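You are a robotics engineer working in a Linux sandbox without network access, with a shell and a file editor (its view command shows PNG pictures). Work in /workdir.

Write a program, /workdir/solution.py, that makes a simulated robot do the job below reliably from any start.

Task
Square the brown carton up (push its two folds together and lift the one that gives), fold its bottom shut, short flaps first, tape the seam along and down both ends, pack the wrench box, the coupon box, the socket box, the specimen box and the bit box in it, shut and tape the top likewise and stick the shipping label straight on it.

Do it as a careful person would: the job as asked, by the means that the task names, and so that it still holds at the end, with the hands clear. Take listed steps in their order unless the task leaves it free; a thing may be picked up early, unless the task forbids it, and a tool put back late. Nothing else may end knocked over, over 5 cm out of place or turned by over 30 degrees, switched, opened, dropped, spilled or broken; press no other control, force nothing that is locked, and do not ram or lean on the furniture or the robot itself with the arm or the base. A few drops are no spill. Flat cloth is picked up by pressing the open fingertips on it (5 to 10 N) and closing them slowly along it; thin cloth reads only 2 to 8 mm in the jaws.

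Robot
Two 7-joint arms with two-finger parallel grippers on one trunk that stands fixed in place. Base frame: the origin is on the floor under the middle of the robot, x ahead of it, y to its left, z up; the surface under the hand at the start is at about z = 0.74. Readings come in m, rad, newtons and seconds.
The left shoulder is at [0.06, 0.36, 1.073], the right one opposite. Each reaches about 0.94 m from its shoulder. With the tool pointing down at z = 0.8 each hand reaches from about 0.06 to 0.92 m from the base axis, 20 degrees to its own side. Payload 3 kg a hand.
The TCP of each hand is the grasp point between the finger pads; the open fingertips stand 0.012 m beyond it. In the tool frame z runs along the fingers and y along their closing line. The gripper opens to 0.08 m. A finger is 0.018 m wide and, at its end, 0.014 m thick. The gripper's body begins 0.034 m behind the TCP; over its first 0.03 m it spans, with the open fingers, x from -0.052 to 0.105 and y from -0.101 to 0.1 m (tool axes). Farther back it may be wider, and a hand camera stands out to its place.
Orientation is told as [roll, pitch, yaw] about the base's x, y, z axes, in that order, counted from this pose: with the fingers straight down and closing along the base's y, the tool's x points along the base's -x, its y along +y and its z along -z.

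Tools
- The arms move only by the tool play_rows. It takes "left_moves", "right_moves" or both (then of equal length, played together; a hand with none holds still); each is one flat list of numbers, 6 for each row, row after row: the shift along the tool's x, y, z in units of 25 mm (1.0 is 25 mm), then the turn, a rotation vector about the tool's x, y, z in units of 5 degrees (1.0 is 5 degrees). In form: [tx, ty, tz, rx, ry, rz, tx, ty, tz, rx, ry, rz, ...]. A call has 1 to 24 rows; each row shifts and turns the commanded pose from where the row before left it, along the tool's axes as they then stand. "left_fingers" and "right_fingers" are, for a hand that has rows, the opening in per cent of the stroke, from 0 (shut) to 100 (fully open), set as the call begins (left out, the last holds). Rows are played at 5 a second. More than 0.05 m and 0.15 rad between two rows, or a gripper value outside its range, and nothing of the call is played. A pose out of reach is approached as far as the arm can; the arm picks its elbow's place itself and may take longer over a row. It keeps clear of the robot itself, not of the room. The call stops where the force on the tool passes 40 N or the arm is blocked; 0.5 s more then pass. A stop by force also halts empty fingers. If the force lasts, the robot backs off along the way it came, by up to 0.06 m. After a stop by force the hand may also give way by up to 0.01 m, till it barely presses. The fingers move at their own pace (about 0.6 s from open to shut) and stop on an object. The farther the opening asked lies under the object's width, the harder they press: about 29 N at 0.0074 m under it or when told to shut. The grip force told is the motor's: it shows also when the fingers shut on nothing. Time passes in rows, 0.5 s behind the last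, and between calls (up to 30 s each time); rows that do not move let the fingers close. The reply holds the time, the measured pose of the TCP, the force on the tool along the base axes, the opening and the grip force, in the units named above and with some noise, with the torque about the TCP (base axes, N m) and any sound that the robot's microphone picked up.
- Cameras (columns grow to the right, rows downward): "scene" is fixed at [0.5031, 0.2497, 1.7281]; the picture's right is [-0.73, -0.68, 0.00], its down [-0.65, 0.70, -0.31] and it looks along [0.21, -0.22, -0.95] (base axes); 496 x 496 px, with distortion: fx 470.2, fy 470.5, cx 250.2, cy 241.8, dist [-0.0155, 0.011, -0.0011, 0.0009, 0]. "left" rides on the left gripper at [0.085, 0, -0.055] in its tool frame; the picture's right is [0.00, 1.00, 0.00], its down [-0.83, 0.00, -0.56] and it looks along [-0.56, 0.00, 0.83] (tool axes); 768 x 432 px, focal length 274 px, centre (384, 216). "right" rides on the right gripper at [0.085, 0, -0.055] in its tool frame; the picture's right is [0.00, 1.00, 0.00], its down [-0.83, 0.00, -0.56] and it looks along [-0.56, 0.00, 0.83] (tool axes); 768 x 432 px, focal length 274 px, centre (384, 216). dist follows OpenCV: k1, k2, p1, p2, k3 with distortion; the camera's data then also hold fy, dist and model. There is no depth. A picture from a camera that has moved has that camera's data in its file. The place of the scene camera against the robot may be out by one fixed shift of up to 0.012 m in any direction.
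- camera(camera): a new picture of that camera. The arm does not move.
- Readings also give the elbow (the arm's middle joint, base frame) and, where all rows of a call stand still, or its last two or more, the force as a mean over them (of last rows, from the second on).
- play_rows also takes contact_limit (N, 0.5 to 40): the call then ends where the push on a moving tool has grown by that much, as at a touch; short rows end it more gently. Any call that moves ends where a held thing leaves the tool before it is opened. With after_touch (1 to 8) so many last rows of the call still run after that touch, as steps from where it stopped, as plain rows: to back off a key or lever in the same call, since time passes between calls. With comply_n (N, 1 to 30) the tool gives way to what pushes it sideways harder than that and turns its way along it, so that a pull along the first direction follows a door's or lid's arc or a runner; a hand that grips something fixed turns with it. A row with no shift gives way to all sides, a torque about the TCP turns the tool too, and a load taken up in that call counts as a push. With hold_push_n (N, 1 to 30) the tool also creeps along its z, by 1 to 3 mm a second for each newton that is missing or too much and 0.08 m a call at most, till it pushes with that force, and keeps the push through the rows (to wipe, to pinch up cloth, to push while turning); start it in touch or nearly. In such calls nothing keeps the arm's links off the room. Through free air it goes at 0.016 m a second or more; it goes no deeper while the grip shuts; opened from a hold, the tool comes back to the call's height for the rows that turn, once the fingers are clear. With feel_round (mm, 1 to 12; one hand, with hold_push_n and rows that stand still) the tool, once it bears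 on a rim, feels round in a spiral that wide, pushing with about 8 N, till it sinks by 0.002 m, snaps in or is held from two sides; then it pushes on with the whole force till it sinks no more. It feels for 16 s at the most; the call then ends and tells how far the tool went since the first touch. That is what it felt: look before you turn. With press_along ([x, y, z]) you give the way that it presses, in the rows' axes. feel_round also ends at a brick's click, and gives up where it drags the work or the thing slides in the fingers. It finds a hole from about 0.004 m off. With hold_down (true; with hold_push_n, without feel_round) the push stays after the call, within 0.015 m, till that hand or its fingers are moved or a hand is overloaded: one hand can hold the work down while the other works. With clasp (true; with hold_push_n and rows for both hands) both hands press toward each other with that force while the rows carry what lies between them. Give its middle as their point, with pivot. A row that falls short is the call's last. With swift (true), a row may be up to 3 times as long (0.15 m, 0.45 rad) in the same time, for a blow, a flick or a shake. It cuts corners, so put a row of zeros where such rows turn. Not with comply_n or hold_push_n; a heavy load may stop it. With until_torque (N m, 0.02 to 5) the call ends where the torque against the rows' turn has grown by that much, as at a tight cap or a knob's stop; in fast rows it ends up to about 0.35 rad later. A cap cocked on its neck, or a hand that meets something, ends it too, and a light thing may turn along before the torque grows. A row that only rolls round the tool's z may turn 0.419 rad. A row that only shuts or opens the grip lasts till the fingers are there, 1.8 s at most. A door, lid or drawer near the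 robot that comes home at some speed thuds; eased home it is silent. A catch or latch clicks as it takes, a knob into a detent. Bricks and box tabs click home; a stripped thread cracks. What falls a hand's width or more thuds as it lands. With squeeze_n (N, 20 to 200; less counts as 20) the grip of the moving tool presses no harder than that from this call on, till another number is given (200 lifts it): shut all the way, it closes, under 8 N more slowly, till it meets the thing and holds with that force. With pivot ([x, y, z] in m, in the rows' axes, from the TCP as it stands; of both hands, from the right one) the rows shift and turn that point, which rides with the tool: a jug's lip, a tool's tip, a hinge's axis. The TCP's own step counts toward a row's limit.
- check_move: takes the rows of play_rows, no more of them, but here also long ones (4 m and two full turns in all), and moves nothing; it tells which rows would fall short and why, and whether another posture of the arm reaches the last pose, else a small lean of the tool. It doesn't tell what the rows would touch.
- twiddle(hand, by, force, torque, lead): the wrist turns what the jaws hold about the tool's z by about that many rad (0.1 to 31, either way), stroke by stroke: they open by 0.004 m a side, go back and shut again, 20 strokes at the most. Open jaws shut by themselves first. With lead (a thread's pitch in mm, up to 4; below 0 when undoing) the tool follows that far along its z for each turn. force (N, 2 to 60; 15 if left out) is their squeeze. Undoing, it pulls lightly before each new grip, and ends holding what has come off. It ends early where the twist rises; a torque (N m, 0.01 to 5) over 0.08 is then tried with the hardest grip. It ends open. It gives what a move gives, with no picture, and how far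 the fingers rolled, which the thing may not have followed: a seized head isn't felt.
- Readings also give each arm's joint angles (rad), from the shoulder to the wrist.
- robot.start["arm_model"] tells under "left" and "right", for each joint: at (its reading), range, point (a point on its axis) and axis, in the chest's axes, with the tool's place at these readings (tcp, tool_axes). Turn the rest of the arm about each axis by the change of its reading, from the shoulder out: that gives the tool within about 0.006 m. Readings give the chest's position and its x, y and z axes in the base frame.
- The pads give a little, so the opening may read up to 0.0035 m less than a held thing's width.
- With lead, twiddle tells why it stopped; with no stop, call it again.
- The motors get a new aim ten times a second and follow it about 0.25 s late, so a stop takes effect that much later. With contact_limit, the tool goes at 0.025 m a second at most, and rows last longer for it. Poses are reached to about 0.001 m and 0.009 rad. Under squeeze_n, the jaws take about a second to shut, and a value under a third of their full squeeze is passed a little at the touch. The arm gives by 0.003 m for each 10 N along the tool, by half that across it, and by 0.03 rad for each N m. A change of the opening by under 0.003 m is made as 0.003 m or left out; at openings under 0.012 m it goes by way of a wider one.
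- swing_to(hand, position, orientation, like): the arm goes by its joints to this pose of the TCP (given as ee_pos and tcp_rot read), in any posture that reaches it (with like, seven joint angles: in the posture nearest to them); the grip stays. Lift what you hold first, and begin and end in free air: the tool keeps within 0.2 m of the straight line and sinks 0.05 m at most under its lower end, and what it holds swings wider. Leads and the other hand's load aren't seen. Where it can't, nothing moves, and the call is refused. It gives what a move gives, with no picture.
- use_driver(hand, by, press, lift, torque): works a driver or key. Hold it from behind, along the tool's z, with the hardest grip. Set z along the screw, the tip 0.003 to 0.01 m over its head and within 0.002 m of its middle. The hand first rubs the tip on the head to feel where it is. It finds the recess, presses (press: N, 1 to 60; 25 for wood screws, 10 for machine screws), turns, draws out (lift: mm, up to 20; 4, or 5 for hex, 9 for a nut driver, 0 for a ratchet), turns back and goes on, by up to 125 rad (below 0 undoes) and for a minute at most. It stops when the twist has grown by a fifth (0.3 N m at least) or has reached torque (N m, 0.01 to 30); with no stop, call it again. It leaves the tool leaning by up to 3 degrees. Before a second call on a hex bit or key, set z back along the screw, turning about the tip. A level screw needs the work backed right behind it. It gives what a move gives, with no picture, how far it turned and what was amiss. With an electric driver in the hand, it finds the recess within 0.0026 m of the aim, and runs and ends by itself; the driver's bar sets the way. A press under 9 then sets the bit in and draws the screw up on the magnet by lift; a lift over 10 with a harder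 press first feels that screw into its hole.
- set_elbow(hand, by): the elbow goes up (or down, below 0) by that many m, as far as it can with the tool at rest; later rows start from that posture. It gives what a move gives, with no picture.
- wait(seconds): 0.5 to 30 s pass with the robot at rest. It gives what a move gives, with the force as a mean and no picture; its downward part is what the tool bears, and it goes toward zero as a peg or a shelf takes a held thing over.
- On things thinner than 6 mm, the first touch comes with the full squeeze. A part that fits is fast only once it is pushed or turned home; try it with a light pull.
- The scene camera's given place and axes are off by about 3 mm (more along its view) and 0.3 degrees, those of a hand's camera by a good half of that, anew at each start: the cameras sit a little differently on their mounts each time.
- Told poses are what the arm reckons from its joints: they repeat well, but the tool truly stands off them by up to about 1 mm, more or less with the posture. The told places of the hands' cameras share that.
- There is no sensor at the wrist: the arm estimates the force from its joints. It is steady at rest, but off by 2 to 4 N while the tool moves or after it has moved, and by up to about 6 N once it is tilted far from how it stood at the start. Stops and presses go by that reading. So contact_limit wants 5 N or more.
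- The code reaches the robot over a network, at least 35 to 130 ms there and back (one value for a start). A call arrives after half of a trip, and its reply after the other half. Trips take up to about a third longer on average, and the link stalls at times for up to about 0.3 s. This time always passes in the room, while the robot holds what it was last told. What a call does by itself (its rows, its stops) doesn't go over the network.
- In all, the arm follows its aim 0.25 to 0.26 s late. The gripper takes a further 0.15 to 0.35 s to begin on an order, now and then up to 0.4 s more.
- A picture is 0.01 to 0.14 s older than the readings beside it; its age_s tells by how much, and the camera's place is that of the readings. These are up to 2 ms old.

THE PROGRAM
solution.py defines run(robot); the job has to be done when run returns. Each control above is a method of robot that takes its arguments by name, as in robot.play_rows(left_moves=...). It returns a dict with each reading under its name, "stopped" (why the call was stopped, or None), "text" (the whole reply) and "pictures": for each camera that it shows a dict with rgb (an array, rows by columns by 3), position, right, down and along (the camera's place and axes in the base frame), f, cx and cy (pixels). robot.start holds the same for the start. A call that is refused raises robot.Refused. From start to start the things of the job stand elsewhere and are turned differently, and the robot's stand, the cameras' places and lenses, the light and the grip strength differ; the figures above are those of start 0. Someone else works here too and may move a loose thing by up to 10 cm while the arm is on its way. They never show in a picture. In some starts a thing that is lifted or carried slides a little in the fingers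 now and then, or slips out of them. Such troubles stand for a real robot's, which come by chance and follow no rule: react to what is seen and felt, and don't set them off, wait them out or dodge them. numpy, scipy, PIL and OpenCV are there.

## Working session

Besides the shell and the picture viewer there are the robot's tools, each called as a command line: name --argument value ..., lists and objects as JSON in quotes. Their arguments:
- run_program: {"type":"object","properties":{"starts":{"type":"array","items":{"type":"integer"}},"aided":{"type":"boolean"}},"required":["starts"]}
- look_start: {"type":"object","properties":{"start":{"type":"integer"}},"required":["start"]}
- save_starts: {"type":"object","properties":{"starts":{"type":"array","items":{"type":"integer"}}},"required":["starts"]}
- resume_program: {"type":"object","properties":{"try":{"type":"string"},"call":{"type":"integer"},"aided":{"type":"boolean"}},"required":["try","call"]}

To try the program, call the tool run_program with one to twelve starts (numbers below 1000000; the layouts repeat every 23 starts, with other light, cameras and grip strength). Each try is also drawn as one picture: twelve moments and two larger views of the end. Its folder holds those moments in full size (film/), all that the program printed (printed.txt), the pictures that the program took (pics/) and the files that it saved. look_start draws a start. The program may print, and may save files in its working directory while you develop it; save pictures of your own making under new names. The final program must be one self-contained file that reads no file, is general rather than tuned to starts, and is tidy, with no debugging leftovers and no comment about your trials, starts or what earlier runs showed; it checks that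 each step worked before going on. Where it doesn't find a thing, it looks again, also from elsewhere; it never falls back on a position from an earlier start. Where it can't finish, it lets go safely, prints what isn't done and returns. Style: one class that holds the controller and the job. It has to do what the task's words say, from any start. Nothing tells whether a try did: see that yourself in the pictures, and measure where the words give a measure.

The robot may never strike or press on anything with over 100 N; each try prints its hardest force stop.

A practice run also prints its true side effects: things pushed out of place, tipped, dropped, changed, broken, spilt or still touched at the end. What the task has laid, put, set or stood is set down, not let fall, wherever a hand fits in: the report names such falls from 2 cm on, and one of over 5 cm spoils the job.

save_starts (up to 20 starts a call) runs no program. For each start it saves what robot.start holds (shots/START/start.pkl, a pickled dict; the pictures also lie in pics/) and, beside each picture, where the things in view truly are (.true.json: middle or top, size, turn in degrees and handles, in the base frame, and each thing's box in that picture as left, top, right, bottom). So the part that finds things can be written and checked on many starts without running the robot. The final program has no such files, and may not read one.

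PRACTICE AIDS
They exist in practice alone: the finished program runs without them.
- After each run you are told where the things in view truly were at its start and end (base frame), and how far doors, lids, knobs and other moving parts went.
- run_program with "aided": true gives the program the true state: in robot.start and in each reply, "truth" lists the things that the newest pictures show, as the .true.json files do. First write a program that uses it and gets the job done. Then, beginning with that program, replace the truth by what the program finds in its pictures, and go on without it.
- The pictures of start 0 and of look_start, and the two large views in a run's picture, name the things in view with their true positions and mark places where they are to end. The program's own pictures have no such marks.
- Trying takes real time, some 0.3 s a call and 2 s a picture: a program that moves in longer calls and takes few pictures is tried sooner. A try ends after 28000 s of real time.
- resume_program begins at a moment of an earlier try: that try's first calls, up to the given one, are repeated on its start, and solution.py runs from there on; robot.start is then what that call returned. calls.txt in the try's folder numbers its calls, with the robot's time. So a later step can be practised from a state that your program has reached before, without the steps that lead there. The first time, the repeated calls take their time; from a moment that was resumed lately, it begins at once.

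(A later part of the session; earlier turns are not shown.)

```bash
cd /workdir && cat src/a_shapes.py && cat src/b_motion.py
```

```text
# Shapes are lists of rectangles, each a corner and two sides; a line has one side only.


def cuboid(low, high):
    sides = np.diag(np.subtract(high, low))
    return [(low + sides[i] * end, sides[i - 1], sides[i - 2]) for i in range(3) for end in (0, 1)]


def line(start, end):
    return start, end - start, np.zeros(3)


def level(xs, ys, z):
    return [(np.array([xs[0], ys[0], z]), X * (xs[1] - xs[0]), Y * (ys[1] - ys[0]))]


def circle(centre, radius, z):
    points = np.array([(*centre, z)]) + [radius * turn(Z, angle)[:3, 0] for angle in range(0, 361, 15)]
    return [line(*ends) for ends in zip(points, points[1:])]


def moved(pose, shape):
    return [(apply(pose, corner), pose[:3, :3] @ u, pose[:3, :3] @ v) for corner, u, v in shape]


def flat_shape():
    """The four upper flaps of the flat carton, with the layer under them at the folds."""
    slot = np.array([0, LEFT_FOLD - 2 * HALF_W, 0.7525])
    shape = []
    for fold, wall in (((0, LEFT_FOLD, 0.7475), 0.0445), ((0, RIGHT_FOLD, 0.7525), 0.048)):
        inset = np.copysign(SLOT, fold[1]) * Y
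        for out in (X, -X):
            corner = fold - inset + wall * out
            shape += [(corner, FLAP * out, slot - fold + 2 * inset),
                      (corner, FLAP * out, (TABLE - fold[2]) * Z)]
    return shape


def lying_shape(lean):
    """The tube on its side, with its upright walls leaning to the right by that much."""
    sin, cos = sin_cos(lean)
    corner = np.array([0, -HALF_L - BOARD / 2, TABLE])
    width, wall = (2 * HALF_L + BOARD) * Y, (2 * HALF_W + BOARD) * (Z * cos - Y * sin)
    return [(start - half * X, 2 * half * X, side) for start, side, half in (
        (corner, width, HALF_TUBE), (corner + wall, width, HALF_TUBE),
        (corner, wall, HALF_TUBE - BOARD), (corner + width, wall, HALF_TUBE - BOARD))]


def carton_shape(face, short, long):
    """The standing carton, its pairs of short and long upper flaps folded inward by these angles."""
    shape = []
    for yaw, angles, out, half, z in ((0, short, HALF_L, HALF_W, face - 0.008),
                                      (90, long, HALF_W, HALF_L, face - 0.0045)):
        wall = np.array([BOARD / 2, -half, TABLE]), 2 * half * Y, (z - TABLE) * Z
        flap = np.array([BOARD / 2, SLOT - half, 0]), 2 * (half - SLOT) * Y, FLAP * Z
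        for end, angle in zip((0, 180), np.broadcast_to(angles, 2)):
            side = turn(Z, yaw + end) @ shift(out)
            shape += moved(side, [wall]) + moved(side @ shift(z=z) @ turn(Y, -angle), [flap])
    return shape


def taped_shape(face):
    return (cuboid((-HALF_L - 0.001, -HALF_W - 0.001, TABLE), (HALF_L + 0.001, HALF_W + 0.001, face - 0.003))
            + level((-HALF_L, HALF_L), (-HALF_TAPE, HALF_TAPE), face - 0.0025))


def box_shape(size, inset=0.0):
    x, y = np.array(size[:2]) / 2 - inset
    return cuboid((-x, -y, TABLE + inset), (x, y, TABLE + size[2]))


def handle_shape(inset=0.0):
    return cuboid(np.add((HANDLE_ENDS[0], HANDLE_Y - HANDLE_WIDTH / 2, 0.753), inset),
                  np.subtract((HANDLE_ENDS[1], HANDLE_Y + HANDLE_WIDTH / 2, 0.785), inset))


def label_shape(z, inset=0.0):
    x, y = np.subtract(LABEL_HALF, inset)
    return level((-x, x), (-y, y), z)


def outline(shape, eye):
    """Points on the shape's edges that can be seen from the eye, and the edges' directions."""
    rows = []
    for corner, u, v in shape:
        for start, side in ((corner, u), (corner + v, u), (corner, v), (corner + u, v)):
            length, ray = np.linalg.norm(side), start + side / 2 - eye
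            count = int(np.ceil(np.linalg.norm(np.cross(side, ray)) / (ray @ ray) / 0.03))
            rows += [(*start + side * (i + 0.5) / count, *side / length) for i in range(count)]
    rows = np.array(rows)
    rows = rows[np.unique(rows[:, :3].round(4), axis=0, return_index=True)[1]]
    rays = rows[:, :3] - eye
    seen = np.ones(len(rows), bool)
    for corner, u, v in shape:
        normal = np.cross(u, v)
        part = (corner - eye) @ normal / (rays @ normal + 1e-15)
        hit = eye + part[:, None] * rays - corner
        inside = [np.abs(hit @ side - side @ side / 2) < side @ side * 0.499 for side in (u, v)]
        seen &= ~((part > 0) & (part < 0.995) & inside[0] & inside[1])
    return rows[seen, :3], rows[seen, 3:]


# Pictures

WAYS = 16


def project(view, points):
    local = (points - view["eye"]) @ view["axes"]
    return view["centre"] + view["f"] * local[..., :2] / np.maximum(local[..., 2:], 1e-3)


def sample(view, image, points):
    """The image's values at those of the points that are in view."""
    u, v = pixels_of(view, points)
    return image[v, u][view["free"][v, u] > 0]


def pixels_of(view, points):
    last = np.array(view["free"].shape[::-1]) - 1
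    return np.moveaxis(np.rint(np.clip(project(view, points), 0, last)).astype(int), -1, 0)


def make_view(picture, hand, gap):
    """A hand's picture with its camera, its edges and the pixels free of fingers."""
    rgb, f = np.ascontiguousarray(picture["rgb"]), picture["f"]
    view = {"eye": np.array(picture["position"]), "f": f,
            "centre": np.array([picture["cx"], picture["cy"]]),
            "axes": np.column_stack([picture[axis] for axis in ("right", "down", "along")])}
    free = np.zeros(rgb.shape[:2], np.uint8)
    free[3:-3, 3:-3] = 1
    for side in (-1, 1):
        corners = [(x, side * (gap / 2 + out), z) for x in (-0.011, 0.011)
                   for out, z in ((-0.002, 0.014), (0.017, 0.014), (0.004, -0.02), (0.03, -0.03))]
        cv2.fillConvexPoly(free, cv2.convexHull(project(view, apply(hand, corners)).astype(np.int32)), 0)
    image = np.log(rgb.astype(np.float32) + 12)
    colours = cv2.GaussianBlur(image, (0, 0), 0.7) @ np.float32([[0, 1, 0], [1, -1, -1], [0, 0, 1]])
    return {**view, "rgb": rgb, "free": free, "edges": edge_maps(image), "colours": colours}


def handle_marks(view):
    """Where the red handle in the hand ends in the picture, and how wide it is near the camera."""
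    red = np.uint8(view["colours"][..., 1:].sum(axis=2) > 0.25)
    patches = cv2.connectedComponents(cv2.morphologyEx(red, cv2.MORPH_OPEN, np.ones((3, 3))))[1]
    u, v = view["centre"].astype(int)
    widths = (red[v, u] * (patches == patches[v, u])).sum(axis=1)
    return np.array([np.count_nonzero(widths > 25), np.median(widths[:60])])


def likeness(view, colour):
    """How like the colour (0 to 255) each pixel is; shade counts for little."""
    wood = sample(view, view["colours"], patch(np.eye(4), (0.55, 0.95), (-0.55, 0.45), TABLE))
    misfit = (view["colours"] - np.median(wood, axis=0) - colour[:3]) / (colour[3], colour[4], colour[4])
    return (255 * np.exp(-(misfit ** 2).sum(axis=2))).astype(np.uint8)


def edge_maps(image):
    """For each direction, how clearly (0 to 255) a straight edge runs that way through each pixel."""
    slope_x, slope_y = (cv2.Sobel(image, -1, dx, 1 - dx, scale=0.125) for dx in (1, 0))
    u, v = np.meshgrid(*[np.arange(-7, 8)] * 2)
    maps = []
    for way in range(WAYS):
        sin, cos = sin_cos(180 * way / WAYS)
        stroke = np.exp(-(u * cos + v * sin) ** 2 / 40 - (v * cos - u * sin) ** 2 / 1.2)
        across = cv2.filter2D(slope_y * float(cos) - slope_x * float(sin), -1, stroke / stroke.sum())
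        strength = np.sqrt(cv2.transform(across ** 2, np.full((1, 3), 1 / 3)))
        maps.append(np.maximum(strength - cv2.GaussianBlur(strength, (0, 0), 4), 0))
    maps = np.maximum(np.array(maps) - np.median(np.max(maps, axis=0)), 0)
    strongest = cv2.dilate(maps.max(axis=0), np.ones((7, 7), np.uint8))
    return np.array([cv2.GaussianBlur(way, (0, 0), 1.7) for way in 255 * maps / (strongest + 0.004)], np.uint8)


def support(view, maps, points, directions, places):
    """For each place (x, y, yaw in radians), the maps' sum at the points and how many are in view."""
    def placed(local):
        turned = (local[:, 0] + 1j * local[:, 1]) * np.exp(1j * places[:, 2:])
        return np.stack(np.broadcast_arrays(turned.real + places[:, :1], turned.imag + places[:, 1:2],
                                            local[:, 2]), axis=-1)

    points, way = placed(points), 0
    if len(maps) > 1:
        run = project(view, points + 0.002 * (placed(directions) - placed(0 * directions)))
        run -= project(view, points)
        way = np.rint(np.arctan2(run[..., 1], run[..., 0]) * WAYS / np.pi).astype(int) % WAYS
    u, v = pixels_of(view, points)
    free = view["free"][v, u]
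    return (maps[way, v, u] * free).sum(axis=1) / 255, free.sum(axis=1)


def fit(shape, views, guess, span, turn_span, paints=()):
    """The place near the guess where a shape best matches the views, and how well (0 to 1).

    The matches are those of the shape's edges and of each paint, which is a shape whose
    edges lie in a colour, and that colour.
    """
    parts = [shape] + [part for part, _ in paints]
    evidence = [[view["edges"]] + [likeness(view, colour)[None] for _, colour in paints]
                for view in views]
    step = np.clip(span / 10, 0.002, 0.008)
    unit = np.array([1, 1, 1 / max(np.hypot(*corner[:2]) for corner, _, _ in shape)])
    reach = np.ceil(np.array([span, span, np.radians(turn_span)]) / (step * unit)).astype(int)
    grid = np.array(list(itertools.product(*(range(-n, n + 1) for n in reach))))
    places = np.array([*guess[:2, 3], np.radians(yaw_of(guess))]) + grid * step * unit
    around = np.array(list(itertools.product((-1, 0, 1), repeat=3)))
    while step > 0.0003:
        sums = np.zeros((2, len(parts), len(places)))
        for view, layers in zip(views, evidence):
            eye = apply(np.linalg.inv(guess), view["eye"])
            for layer, (part, maps) in enumerate(zip(parts, layers)):
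                points, directions = outline(part, eye)
                slack = int(0.6 * step * view["f"] / np.linalg.norm(points.mean(axis=0) - eye))
                maps = np.array([cv2.dilate(image, np.ones((2 * slack + 1,) * 2)) for image in maps])
                for first in range(0, len(places), 1000):
                    batch = slice(first, first + 1000)
                    sums[:, layer, batch] += support(view, maps, points, directions, places[batch])
                sums[1, layer] += 0.1 * len(points)
        matches = sums[0] / sums[1]
        order = np.argsort(-(matches.sum(axis=0) + matches[0]))[:40]
        guess = place(*places[order[0], :2], np.degrees(places[order[0], 2]))
        step /= 2
        places = np.unique((places[order, None] + around * step * unit).reshape(-1, 3).round(7), axis=0)
    return guess, matches[:, order[0]]


class Packer:
    """Controls the robot and does the job."""

    def __init__(self, robot):
        self.robot = robot
        self.reading = robot.start
        self.told = {hand: self.pose(hand) for hand in HANDS}
        self.carton = None
        self.gun = None
        self.gun_marks = None
        self.label = None
        self.boxes = {}

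    # Moving

    def pose(self, hand):
        pose = shift(*self.reading[hand + "_ee_pos"])
        pose[:3, :3] = Rotation.from_euler("xyz", self.reading[hand + "_tcp_rot"]).as_matrix()
        return pose @ CAMERA_BEHIND

    def gap(self, hand):
        return self.reading[hand + "_finger_gap"]

    def holds(self, hand, width):
        return abs(self.gap(hand) + 0.0015 - width) < 0.005

    def move(self, ways, step=0.04, swing=7.5, fingers=None, settle=0, **options):
        """Lead each hand through its poses, by at most step and swing a row."""
        tracks = {hand: [self.told[hand]] for hand in ways}
        for goals in zip(*ways.values()):
            legs = [(track, track[-1], goal) for track, goal in zip(tracks.values(), goals)]
            spans = np.array([apart(start, goal) for _, start, goal in legs]) / (step, swing)
            count = max(1, int(np.ceil(spans.max() - 1e-6)))
            for track, start, goal in legs:
                track += [between(start, goal, (i + 1) / count) for i in range(count)]
        for track in tracks.values():
            track += [track[-1]] * settle
        rows = len(next(iter(tracks.values()))) - 1
        for first in range(0, rows, 24):
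            self.play({hand: track[first:first + 25] for hand, track in tracks.items()},
                      fingers, options)

    def play(self, tracks, fingers, options):
        call = dict(options)
        for hand, track in tracks.items():
            rows = []
            for start, goal in zip(track, track[1:]):
                step, twist = difference(start, goal)
                rows += [*(step @ start[:3, :3] / 0.025), *(np.degrees(twist) / 5)]
            call[hand + "_moves"] = [float(value) for value in rows]
            if fingers is not None:
                call[hand + "_fingers"] = float(np.clip(100 * fingers / OPEN, 0, 100))
        self.reading = self.robot.play_rows(**call)
        stopped = self.reading["stopped"]
        for hand, track in tracks.items():
            cut_short = stopped or f"{hand} hand out of reach" in self.reading["text"]
            self.told[hand] = self.pose(hand) if cut_short else track[-1]
        if stopped:
            raise RuntimeError(f"the move was stopped: {stopped}")
        for hand, track in tracks.items():
            if not near(self.told[hand], track[-1], 0.004, 3):
                raise RuntimeError(f"the {hand} hand fell short of its pose")

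    def go(self, hand, *poses, **options):
        self.move({hand: poses}, **options)

    def go_by(self, hand, x, y, z, **options):
        self.go(hand, shift(x, y, z) @ self.told[hand], **options)

    def go_both(self, frame, poses, **options):
        self.move({LEFT: [frame @ pose for pose in poses],
                   RIGHT: [frame @ mirror(pose) for pose in poses]}, **options)

    def spread(self, out, up):
        self.move({LEFT: [shift(0, out, up) @ self.told[LEFT]],
                   RIGHT: [shift(0, -out, up) @ self.told[RIGHT]]})

    def set_fingers(self, hand, gap):
        self.go_by(hand, 0, 0, 0, fingers=gap, settle=3)

    def wait(self, seconds):
        self.reading = self.robot.wait(seconds=seconds)

    def withdraw(self, hand):
        """Open the fingers a little, draw the hand back along them and raise it."""
        if self.told[hand][2, 3] < 0.98:
            self.set_fingers(hand, self.gap(hand) + 0.015)
            self.go(hand, self.told[hand] @ shift(z=-0.05), step=0.015)
            self.go_by(hand, 0, 0, max(1.0 - self.told[hand][2, 3], 0))

    def attempt(self, action, *arguments):
        """Tell whether the action went through without trouble."""
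        try:
            action(*arguments)
        except (RuntimeError, self.robot.Refused) as trouble:
            print(f"Trouble in {action.__name__}: {trouble}")
            return False
        return True

    @staticmethod
    def within_reach(hand, pose):
        wrist = apply(pose, (0, 0, -0.2104)) - SHOULDER[hand]
        along = wrist @ pose[:3, 2]
        return np.hypot(np.sqrt(wrist @ wrist - along ** 2) - 0.088, along) < 0.703

    @staticmethod
    def hand_room(pose, gap, points):
        """How near the hand comes to the points."""
        blocks = [((-0.026, -0.101, -0.11), (0.026, 0.101, -0.034)),
                  ((-0.052, -0.03, -0.082), (0.11, 0.03, -0.045)),
                  ((-0.045, -0.045, -0.3), (0.045, 0.045, -0.11))]
        for side in (-1, 1):
            for thick, low, high in ((FINGER_THICK, -0.008, TIP), (0.025, -0.034, -0.008)):
                inner, outer = sorted((side * gap / 2, side * (gap / 2 + thick)))
                blocks.append(((-FINGER_HALF, inner, low), (FINGER_HALF, outer, high)))
        return room(pose, blocks, points)

    @staticmethod
    def leaning(tilt):
        """The left hand pointing down and inward, its camera outside."""
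        return turn(X, -tilt) @ CAMERA_OUTSIDE

    @staticmethod
    def on_flap(hinge, out, angle, radius, hand, tips, press=0.0, inside=False):
        """The pose in which the tips bear on a flap that is folded inward by the angle."""
        sin, cos = sin_cos(angle)
        normal, along = out * cos + Z * sin, Z * cos - out * sin
        if inside:
            normal = -normal
        tips = apply(hand, tips)
        clear = (0 if inside else BOARD) - press - (tips @ normal).min()
        return shift(*hinge + normal * clear + along * (radius - (tips @ along).mean())) @ hand

    def on_long_flap(self, face, angle, radius, tilt, press=0.0, inside=False):
        hinge = np.array([0, HALF_W, face - BOARD])
        return self.on_flap(hinge, Y, angle, radius, self.leaning(tilt), TIP_EDGES, press, inside)
```

```bash
cd /workdir && cat src/c_vision.py && cat src/z_dev.py
```

```text
    # Seeing

    def look(self, hand):
        picture = self.robot.camera(camera=hand)["pictures"][hand]
        return make_view(picture, self.pose(hand), self.gap(hand))

    def search(self, what, hands, see, movers=None):
        """Look with these hands till see finds something in the views, also from elsewhere."""
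        for step in (None, (0, 0, 0.05), (-0.06, 0, 0.02), (0.1, 0, 0)):
            if step:
                self.move({hand: [shift(*step) @ self.told[hand]] for hand in movers or hands}, settle=2)
            found = see([self.look(hand) for hand in hands])
            if found:
                return found
        raise RuntimeError(f"{what} is not to be seen")

    def see_carton(self, views, *shapes, span=0.04):
        """Place the carton by the first shape; tell whether it matches better than the others."""
        for reach in ((span, 250 * span), (0.16, 45)):
            frame, (match,) = fit(shapes[0], views, self.carton, *reach)
            if match > 0.16:
                if any(fit(other, views, frame, 0.002, 0.5)[1][0] > match for other in shapes[1:]):
                    return False
                self.carton = frame
                return True
        return False

    def see_box(self, views, name):
        (length, width, height), colour, _ = BOXES[name]
        for size in ((length, width, height), (length, height, width), (width, height, length)):
            frame, matches = fit(box_shape(size), views, place(0.74, 0.26, 0), 0.22, 90,
                                 [(box_shape(size, 0.004), colour)])
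            if np.all(matches > (0.2, 0.3)):
                frame = fit(box_shape(size), views, frame, 0.006, 6, [(box_shape(size, 0.004), colour)])[0]
                self.boxes[name] = frame, size
                return True
        return False

    def see_gun(self, views):
        middle = shift(0.15, -0.04)
        edges = handle_shape() + circle(ROLL_AT, HUB, ROLL_TOP) + circle(ROLL_AT, ROLL, ROLL_TOP)
        red = handle_shape(0.004) + circle(ROLL_AT, HUB - 0.008, ROLL_TOP)
        for reach in ((0.16, 45), (0.25, 180)):
            frame, matches = fit(moved(middle, edges), views, place(0.74, -0.47, 10), *reach,
                                 [(moved(middle, red), RED)])
            if np.all(matches > (0.2, 0.55)):
                self.gun = frame @ middle
                return True
        return False

    def see_label(self, views):
        feeder = level((-0.02, 0.06), (-0.044, 0.044), LABEL_HEIGHT)
        frame, matches = fit(label_shape(LABEL_HEIGHT), views, place(0.88, -0.33, 0), 0.16, 45,
                             [(label_shape(LABEL_HEIGHT, 0.002), WHITE), (feeder, DARK)])
        if np.all(matches > (0.22, 0.4, 0.2)):
            self.label = frame
            return True
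        return False

    def flank(self, height):
        """Hold the open hands to both sides of the carton, their cameras looking at it."""
        self.go_both(place(*self.carton[:2, 3], 0), [shift(0, 0.16, height) @ CAMERA_OUTSIDE],
                     fingers=OPEN, settle=2)

    def find_carton(self, *shapes):
        self.search("the carton", HANDS, lambda views: self.see_carton(views, *shapes))

    def survey(self):
        self.go_both(np.eye(4), [OVERLOOK], fingers=OPEN, settle=2)
        self.carton = place(0.71, -0.01, 0)
        missing = {"the flat carton": lambda views: self.see_carton(views, flat_shape(), span=0.14),
                   "the tape gun": lambda views: self.see_gun(views[1:]),
                   "the label": lambda views: self.see_label(views[1:])}
        for name in BOXES:
            missing[f"the {name} box"] = lambda views, name=name: self.see_box(views[:1], name)

        def see_all(views):
            for what in [what for what, see in missing.items() if see(views)]:
                del missing[what]
            return not missing

        try:
            self.search("something", HANDS, see_all)
        except RuntimeError as trouble:
            raise RuntimeError(f"{', '.join(missing)}: {trouble}") from trouble

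    def clutter(self, without=None):
        """Points on the tops of the things that stand round the carton."""
        parts = [patch(frame, (-length / 2, length / 2), (-width / 2, width / 2), TABLE + height)
                 for name, (frame, (length, width, height)) in self.boxes.items()
                 if name != without]
        roll = patch(np.eye(4), (-ROLL, ROLL), (-ROLL, ROLL), ROLL_TOP + 0.003)
        roll = roll[np.hypot(roll[:, 0], roll[:, 1]) < ROLL + 0.002]
        parts += [apply(self.gun @ shift(*ROLL_AT), roll),
                  patch(self.gun, HANDLE_ENDS, (HANDLE_Y - 0.012, HANDLE_Y + 0.012), 0.788),
                  patch(self.gun, (-0.06, ROLLER), (-ROLLER, 0.025), ROLL_TOP + 0.003)]
        if without != "feeder":
            parts.append(patch(self.label, (-0.026, 0.092), (-0.06, 0.06), LABEL_HEIGHT))
        return np.vstack(parts)


# ---------------- development wrapper ----------------
import pickle, sys, re, time
def _f(v,n=1): return '['+' '.join(f'{a:.{n}f}' for a in v)+']'
def _wrap(a,m): return (a+m/2)%m-m/2
_fit=fit; _fits=[]
def fit(*a,**k):
    r=_fit(*a,**k); _fits.append(_f(r[1]*100,0)); return r
_hm=handle_marks
def handle_marks(v):
    m=_hm(v); print('marks',m,end=' '); return m
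class Dev(Packer):
    MODE='truth'
    def __init__(s,robot):
        super().__init__(robot); s.T={}; s.n=0; s.rec=0; s.shots=[]
    def where(s):
        f=sys._getframe(); o=[]
        while f:
            n=f.f_code.co_name
            if n not in('where','play','move','go','go_by','go_both','spread','set_fingers','follow','folds','roll','bend','log','look','note','report','search','find_carton','<lambda>','<listcomp>','see_all','see') and not n.startswith('see_') and 'solution' in f.f_code.co_filename: o.append(f'{n}:{f.f_lineno}')
            f=f.f_back
        return o[0] if o else ''
    def play(s,tracks,fingers,options):
        s.T={}
        try: return super().play(tracks,fingers,options)
        finally:
            s.n+=1; r=s.reading
            extra=[l for l in r['text'].split('\n') if not l.startswith(('clock','left_','right_','chest','left joints','right joints','stops so far'))]
            o=[f"{h[0]} e{_f((s.pose(h)[:3,3]-t[-1][:3,3])*1e3)} F{_f(r[h+'_contact_force'],0)} g{s.gap(h)*1e3:.1f} q{_f(r[h+'_joint angles'],1)}" for h,t in tracks.items()]
            s.log(f"{r['clock']:.0f}s",*o,*extra)
            if any(('heard' not in l or 'thud' in l) and 'contact' not in l for l in extra): print(s.n,s.where(),*[l[:160] for l in extra])
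    def log(s,*a):
        with open('log.txt','a') as f: print(s.n,s.where(),*a,file=f)
    def wait(s,t): super().wait(t); s.n+=1
    def look(s,camera):
        real=s.robot
        class Tap:
            def camera(_,camera):
                r=real.camera(camera=camera); s.n+=1
                s.T.update({t['name']:t for t in r.get('truth') or []}); s.raw=dict(r['pictures'][camera]); return r
        s.robot=Tap()
        try: v=super().look(camera)
        finally: s.robot=real
        s.raw.update(camera=camera,gap=s.gap(camera),hand=s.pose(camera))
        pickle.dump(dict(kind='look',where=s.where(),views=[{**s.raw,'rgb':cv2.imencode('.png',s.raw['rgb'])[1]}],T=s.T,carton=s.carton,gun=s.gun,label=s.label,boxes=s.boxes),open(f'look_{s.n:03d}_{s.where().split(":")[0]}.pkl','wb'))
        s.log('look',camera); return v
    def flaps(s):
        return ' '.join(f"{k.replace('brown carton ','').replace(' flap','').replace('bottom','b').replace('top','t').replace('wall','w').replace(' ','.')}:{t['now']:.0f}" for k,t in sorted(s.T.items()) if 'now' in t)
    def true_carton(s,flat,lying,guess):
        T=s.T
        if flat:
            if 'brown carton' in T: t=T['brown carton']; return place(*t['centre'][:2],t['yaw']+90)
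            for k,d in (('brown carton back wall',-0.15),('brown carton left wall',0.03)):
                if k in T:
                    t=T[k]; a=_wrap(np.degrees(np.arctan2(t['axis'][1],t['axis'][0])),180); return place(*t['centre'][:2],a)@shift(0,-d)
            return None
        pts=[];ang=[]
        for k,t in T.items():
            if not k.startswith('brown carton') or 'inside' in k: continue
            side='front' if k=='brown carton' else k.split()[2]
            if lying and 'flap' in k: continue
            pts.append((side,np.array(t['pivot'] if 'flap' in k else t['centre'])[:2]))
            if 'axis' in t and abs(t['axis'][2])<0.3: ang.append(np.degrees(np.arctan2(t['axis'][1],t['axis'][0])))
            if k=='brown carton': ang.append(t['yaw'])
        if not pts or not ang: return None
        g=yaw_of(guess); yaw=g+np.mean([_wrap(a-g,90) for a in ang]); W=turn(Z,yaw)[:2,:2]; c=[]
        for side,p in pts:
            d=0.105 if side in('left','right') else 0 if lying else 0.075
            opts=[p-W@(np.array(e)*d) for e in((1,0),(-1,0),(0,1),(0,-1))]
            c.append(min(opts,key=lambda o:np.linalg.norm(o-guess[:2,3])))
        return place(*np.mean(c,0),yaw)
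    def report(s,tag,ok,got,true,old=None,sym=360,extra=''):
        o=[tag,'ok' if ok else 'NOT FOUND',*_fits]; _fits.clear(); bad=not ok
        if ok:
            o+=[_f(got[:2,3],3),f'{yaw_of(got):.1f}']
            if old is not None: o+=['moved',_f((got-old)[:2,3]*1e3,0)]
            if true is not None:
                e=(got[:2,3]-true[:2,3])*1e3; a=_wrap(yaw_of(got)-yaw_of(true),sym); o+=['err',_f(e),f'{a:.1f}d']; bad=np.linalg.norm(e)>7 or abs(a)>(8 if sym==180 else 3)
        s.log(*o,extra)
        if bad and not (not ok and tag in BOXES and s.where().startswith('pick')): print(s.n,s.where(),*o)
        return ok
    def see_carton(s,views,*shapes,**k):
        old=s.carton; _fits.clear(); ok=super().see_carton(views,*shapes,**k)
        return s.report('carton',ok,s.carton,s.true_carton(len(shapes[0])==8 and shapes[0][0][0][2]>0.745,len(shapes[0])==4,s.carton),old,extra=s.flaps())
    def see_box(s,views,name,*a,**k):
        old=s.boxes.get(name,[None])[0]; _fits.clear(); ok=super().see_box(views,name,*a,**k); t=s.T.get(name+' box')
        return s.report(name,ok,ok and s.boxes[name][0],t and place(*t['centre'][:2],t['yaw']),old,180)
    def see_gun(s,views):
        old=s.gun; _fits.clear(); ok=super().see_gun(views); t=s.T.get('red tape gun')
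        return s.report('gun',ok,s.gun,t and place(*t['centre'][:2],t['yaw'])@shift(0.1407,-0.0487),old)
    def see_label(s,views):
        old=s.label; _fits.clear(); ok=super().see_label(views); t=s.T.get('shipping label')
        return s.report('label',ok,s.label,t and place(*t['centre'][:2],t['yaw']+90),old)
def run(robot):
    s=Dev(robot)
    try: s.do_job()
    except Exception as e:
        import traceback; print('FAILED',s.n,repr(e)[:200],[f'{f.name}:{f.lineno}' for f in traceback.extract_tb(e.__traceback__)][1:5])
```

```bash
cd /workdir && sed -n 1,280p src/d_job.py
```

```text
    def work_carton(self, what, action, height, before, *after):
        """Act till the carton, seen from this height, has the first of the shapes after."""
        def see(views):
            self.carton = goal
            if self.see_carton(views, *after):
                return "done"
            self.carton = start
            return self.see_carton(views, before) and "not done"

        for _ in range(3):
            start = self.carton
            if not self.attempt(action):
                for hand in HANDS:
                    self.withdraw(hand)
            goal = self.carton
            self.flank(height)
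            if self.search("the carton", HANDS, see) == "done":
                return
        raise RuntimeError(f"could not {what}")

    # Squaring the carton up

    def at_fold(self, hand, y, z):
        """The pose in which the inner edge of the fingertips is at (y, z) of the flat carton."""
        pose = self.leaning(7) @ shift(FINGER_HALF, 0, -TIP)
        return shift(0, y, z) @ (pose if hand == LEFT else mirror(pose))

    def squaring_place(self):
        """Where the flat carton leaves the hands room at both folds."""
        things = self.clutter()
        sheet = [((-HALF_TUBE, RIGHT_FOLD, 0), (HALF_TUBE, LEFT_FOLD, 1))]
        hands = (self.at_fold(LEFT, LEFT_FOLD + 0.014, 0.742),
                 self.at_fold(RIGHT, RIGHT_FOLD - 0.014, 0.748))
        room_now = min(room(self.carton, sheet, things), 0.01)

        def cost(frame):
            x, y = frame[:2, 3]
            at_folds = min(self.hand_room(frame @ hand, 0.04, things) for hand in hands)
            on_the_way = min(room(between(self.carton, frame, part), sheet, things)
                             for part in (0.3, 0.6, 1))
            return (np.hypot(x - 0.68, y + 0.02) + 0.001 * abs(yaw_of(frame))
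                    + 10 * max(0.015 - at_folds, 0) + 5 * max(room_now - on_the_way, 0))

        best = min((place(x, y, yaw_of(self.carton) * part) for part in (0, 0.5, 1)
                    for x in np.arange(0.62, 0.73, 0.02) for y in np.arange(-0.06, 0.05, 0.02)),
                   key=cost)
        return best if cost(best) < cost(self.carton) - 0.025 else None

    def drag_flat(self, goal):
        grips = {LEFT: shift(0, 0.05, 0.7595) @ CAMERA_BEHIND,
                 RIGHT: shift(0, -0.2, 0.7615) @ CAMERA_BEHIND}

        def follow(frames, **options):
            self.move({hand: [frame @ grips[hand] for frame in frames] for hand in HANDS}, **options)

        follow([shift(-0.03, 0, 0.16) @ self.carton], fingers=OPEN, settle=2)
        self.find_carton(flat_shape())
        follow([shift(z=0.02) @ self.carton], fingers=0.04)
        follow([self.carton], step=0.008, settle=1)
        follow([between(self.carton, goal, part / 4) for part in (1, 2, 3, 4)], step=0.01, settle=2)
        self.spread(0.01, 0.03)
        self.spread(0.07, 0.15)
        self.carton = goal

    def raise_walls(self):
        """Push the folds together, lift the right one and bend the walls past square."""
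        def folds(pairs, **options):
            self.move({hand: [self.carton @ self.at_fold(hand, *pair[i]) for pair in pairs]
                       for i, hand in enumerate(HANDS)}, **options)

        def corner(angle, crease, rise):
            sin, cos = sin_cos(angle)
            return crease - 2 * HALF_W * cos, 0.7425 + 2 * HALF_W * sin + rise

        def left_crease(angle):
            """The rising left wall meets the hand's body, which shoves the carton aside."""
            sin, cos = sin_cos(angle)
            return LEFT_FOLD + min(-BOARD * sin, -0.0337 - (BOARD - 0.0612 * cos) / sin)

        left, right = LEFT_FOLD, RIGHT_FOLD
        folds([((left + 0.012, 0.83), (right - 0.014, 0.83))], fingers=OPEN, settle=2)
        self.find_carton(flat_shape())
        folds([((left + 0.012, 0.79), (right - 0.014, 0.79))], fingers=0.04)
        folds([((left + 0.012, 0.75), (right - 0.014, 0.754))], step=0.015, settle=1)
        folds([((left + 0.012, 0.7437), (right - 0.014, 0.748))], step=0.002, settle=1)
        folds([((left - 0.002, 0.7437), (right + 0.003, 0.748))], step=0.005, settle=2)
        folds([((left - 0.002, 0.7437), (right + 0.004, 0.758)),
               ((left - 0.007, 0.7437), (right + 0.014, 0.773))], step=0.003, settle=2)
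        folds([((left, 0.7437), corner(angle, left_crease(angle) - 2 * HALF_L + 0.005,
                                      np.interp(angle, (65, 88), (0, -0.003))))
               for angle in sweep(9, 95, 3)], settle=1)
        self.go(LEFT, self.carton @ self.at_fold(LEFT, left + 0.014, 0.755), step=0.005)
        self.go(LEFT, self.carton @ self.at_fold(LEFT, left + 0.11, 0.9))
        self.carton = self.carton @ shift(0, left_crease(95) + 0.005 - left)

        def bend(angles, rises):
            poses = [self.at_fold(RIGHT, *corner(angle, -HALF_L, np.interp(angle, *rises)))
                     for angle in angles]
            self.go(RIGHT, *(self.carton @ pose for pose in poses))

        bend(sweep(95, 135, 2), ((95, 135), (-0.003, 0.001)))
        self.wait(7)
        bend(sweep(135, 90, 3), ((90, 110, 135), (0.012, 0.005, 0.003)))
        self.go_by(RIGHT, 0, 0, 0.03, step=0.008)
        self.spread(0.05, 0.08)

    def square_up(self):
        goal = self.squaring_place()
        if goal is not None:
            self.drag_flat(goal)
        self.raise_walls()

    # Turning the carton over between both hands

    def turn_over(self, half, grip, lift, angles, tilts, goal):
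        """Clasp the walls at grip, turn the carton about y and set it down with the grip at goal."""
        def clasp(frame, out, part):
            angle = angles[0] + (angles[1] - angles[0]) * part
            tilt = np.interp(part, *tilts)
            edge = np.copysign(FINGER_HALF, tilt)
            pose = (turn(Y, angle) @ shift(0, half + out, edge) @ self.leaning(90 - tilt)
                    @ shift(edge, 0, -TIP))
            return frame @ pose, frame @ mirror(pose)

        def follow(steps, **options):
            self.move(dict(zip(HANDS, zip(*(clasp(*step) for step in steps)))), **options)

        def at_height(frame, z):
            return shift(z=z - frame[2, 3]) @ frame

        squeeze = -0.004
        follow([(at_height(grip, 0.99), 0.06, 0)], fingers=0.05)
        follow([(grip, 0.025, 0), (grip, 0.006, 0)])
        follow([(grip, squeeze, 0)], step=0.003, settle=2)
        follow([(at_height(grip, lift), squeeze, 0)], step=0.02, settle=1)
        parts = np.linspace(0, 1, int(abs(angles[1] - angles[0]) / 6.6) + 1)[1:]
        follow([(at_height(between(grip, goal, part), lift), squeeze, part) for part in parts],
               swing=8.4, settle=2)
        follow([(shift(z=0.01) @ goal, squeeze, 1)], step=0.02, settle=1)
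        follow([(shift(z=-0.002) @ goal, squeeze, 1)], step=0.004, settle=2)
        follow([(goal, 0.006, 1)], step=0.005)
        follow([(shift(z=0.02) @ goal, 0.026, 1), (at_height(goal, 1.0), 0.05, 1)])

    def stand_up(self):
        """Stand the carton on its top flaps, its length across the table."""
        goal = place(0.665, -0.06, 0)
        self.turn_over(OUTER_L, self.carton @ shift(0.005, 0, 0.838), 0.915, (-35, 55),
                       ((0, 1), (47, 47)), goal @ shift(0.025, 0, 0.86))
        self.carton = goal @ turn(Z, 90)

    def turn_upright(self):
        tilts = ((0, 0.22, 0.39, 0.56, 0.72, 0.89, 1), (-40, -30, -20, -10, 10, 35, 47))
        self.go_both(self.carton, [shift(-0.03, 0.26, 1.03) @ CAMERA_BEHIND])
        self.turn_over(OUTER_W, self.carton @ shift(z=0.836), 0.91, (180, 0), tilts,
                       WORKPLACE @ shift(z=0.8195))
        self.carton = WORKPLACE

    # The bottom

    def fold_bottom_short_flaps(self):
        hand = turn(X, -30) @ CAMERA_BEHIND
        tips = [(0, -OPEN / 2 - offset, TIP) for offset in (0, FINGER_THICK)]
        hinge = np.array([0, HALF_L, BOTTOM_FACE - 2 * BOARD])

        def pose(angle, press, radius=None):
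            radius = radius or np.interp(angle, (0, 60, 90, 130), (0.055, 0.045, 0.04, 0.034))
            return self.on_flap(hinge, Y, angle, radius, hand, tips, press)

        frame = self.carton @ turn(Z, -90)
        self.spread(0.06, 0)
        self.go_both(frame, [pose(0, -0.06, 0.14), pose(0, -0.03, 0.1), pose(0, -0.01)], fingers=OPEN)
        self.go_both(frame, [pose(angle, 0.002) for angle in sweep(0, 160)])
        self.wait(10)
        self.go_both(frame, [pose(angle, -0.001) for angle in sweep(160, 70)])
        self.spread(0.07, 0.12)

    def carry_round(self):
        """Carry the carton round by a long flap till its length points away from the robot."""
        pinch = shift(0, -HALF_W - BOARD / 2, 0.97) @ CAMERA_BEHIND
        start = self.carton
        self.move({LEFT: [shift(0.65, 0.27, 1.08) @ CAMERA_OUTSIDE],
                   RIGHT: [shift(z=0.08) @ start @ pinch]}, fingers=0.04)
        self.go(RIGHT, start @ pinch)
        self.set_fingers(RIGHT, 0)
        self.go_by(RIGHT, 0, 0, 0.02, step=0.01)
        self.go(RIGHT, *(shift(z=0.02) @ between(start, WORKPLACE, part) @ pinch
                         for part in np.linspace(0, 1, 14)))
        self.go(RIGHT, WORKPLACE @ pinch, step=0.007, settle=2)

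    def turn_lengthwise(self):
        for _ in range(4):
            self.attempt(self.carry_round)
            self.carton = place(*self.told[RIGHT][:2, 3], yaw_of(self.told[RIGHT]) % 360 - 180)
            self.carton = self.carton @ shift(0, HALF_W + BOARD / 2)
            self.set_fingers(RIGHT, 0.04)
            self.go_by(RIGHT, 0, 0, 0.08)
            self.go_by(RIGHT, 0, -0.08, 0.04)
            self.flank(1.1)
            self.find_carton(carton_shape(BOTTOM_FACE, 92, 0))
            if near(self.carton, WORKPLACE, 0.02, 7):
                return
        raise RuntimeError("could not turn the carton lengthwise")

    def fold_bottom_long_flaps(self):
        def pose(angle, press, radius=0.06):
            return self.on_long_flap(BOTTOM_FACE, angle, radius, 40, press)

        self.go_both(self.carton, [pose(0, -0.05, 0.13), pose(0, -0.01)], fingers=OPEN)
        self.go_both(self.carton, [pose(angle, 0.001 + angle * 2e-5) for angle in sweep(0, 90)])
        self.wait(10)
        self.go_both(self.carton, [pose(angle, -0.002) for angle in sweep(90, 40)])
        self.spread(0.1, 0.08)

    def hold_bottom(self):
        astride = self.carton @ shift(-0.065, 0, BOTTOM_FACE + 0.009) @ turn(Y, -16) @ CAMERA_BEHIND
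        self.go_by(RIGHT, 0, -0.14, 0)
        self.go(LEFT, shift(z=0.09) @ astride, fingers=0.05)
        self.go(LEFT, astride, step=0.012, settle=2)

    def shut_bottom(self):
        """Fold the bottom flaps and leave the left hand holding the long ones down."""
        def shapes(shorts, longs):
            return [carton_shape(BOTTOM_FACE, *angles) for angles in itertools.product(shorts, longs)]

        standing, short_in = shapes((0, 92), [0])
        self.work_carton("stand the carton up", self.stand_up, 1.1, lying_shape(0), standing)
        self.work_carton("fold the short flaps", self.fold_bottom_short_flaps, 1.1, standing,
                         *shapes((92, (92, 0), (0, 92)), [0]))
        self.turn_lengthwise()
        self.work_carton("fold the long flaps", self.fold_bottom_long_flaps, 1.08, short_in,
                         *shapes([92], (52, (52, 0), (0, 52))))
        self.hold_bottom()

    # Taping

    def take_gun(self):
        self.go(RIGHT, shift(z=0.2) @ self.gun @ GUN_GRIP, fingers=OPEN)
        self.go(RIGHT, shift(-0.02, 0, 0.11) @ self.gun @ GUN_GRIP, settle=2)
        self.search("the tape gun", [RIGHT], self.see_gun)
        self.go(RIGHT, shift(z=0.05) @ self.gun @ GUN_GRIP, fingers=0.06)
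        self.go(RIGHT, self.gun @ GUN_GRIP, step=0.02, settle=1)
        self.set_fingers(RIGHT, 0)
        if not self.holds(RIGHT, HANDLE_WIDTH):
            raise RuntimeError("the fingers missed the gun's handle")
        self.gun_marks = handle_marks(self.look(RIGHT))
        self.go_by(RIGHT, 0, 0, 0.02, step=0.01)
        self.go_by(RIGHT, 0, 0, 0.18)

    def check_gun(self):
        if np.abs(handle_marks(self.look(RIGHT)) - self.gun_marks).max() > 12:
            raise RuntimeError("the gun has slid in the fingers")

    def put_gun_back(self):
        grip = self.gun @ GUN_GRIP
        self.go(RIGHT, shift(z=0.2) @ grip, shift(z=0.02) @ grip)
        self.go(RIGHT, shift(z=-0.001) @ grip, step=0.004, settle=2)
        self.set_fingers(RIGHT, 0.06)
        self.go_by(RIGHT, 0, 0, 0.2)

    @staticmethod
    def gun_pose(x, y, z, lean):
        """The hand that holds the gun upright with its roller at this point."""
        return shift(x, y, z) @ turn(Y, lean) @ aim(-Y, -Z) @ shift(z=-GUN_HEIGHT) @ GUN_GRIP

    def check_tape(self, face):
        """Look at the seam from both sides, then at the near and the far end."""
        self.flank(face + 0.14)
        self.find_carton(taped_shape(face))
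        near_end = self.carton @ shift(-0.13, 0.1, face + 0.1) @ turn(Z, 45) @ CAMERA_OUTSIDE
        far_end = self.carton @ shift(0.12, -0.11, face + 0.07) @ turn(Z, -135) @ CAMERA_OUTSIDE
        self.move({LEFT: [near_end], RIGHT: [far_end]}, settle=2)
        views = [self.look(hand) for hand in HANDS]
        self.flank(face + 0.14)

    def tape_seam(self, face):
        """Roll tape up the far end, along the seam and down the near end, and tear it off."""
        def roll(points, step=0.006):
            self.go(RIGHT, *(self.carton @ self.gun_pose(x, 0, face + z, lean)
                             for x, z, lean in points), step=step, swing=3, settle=2)
```

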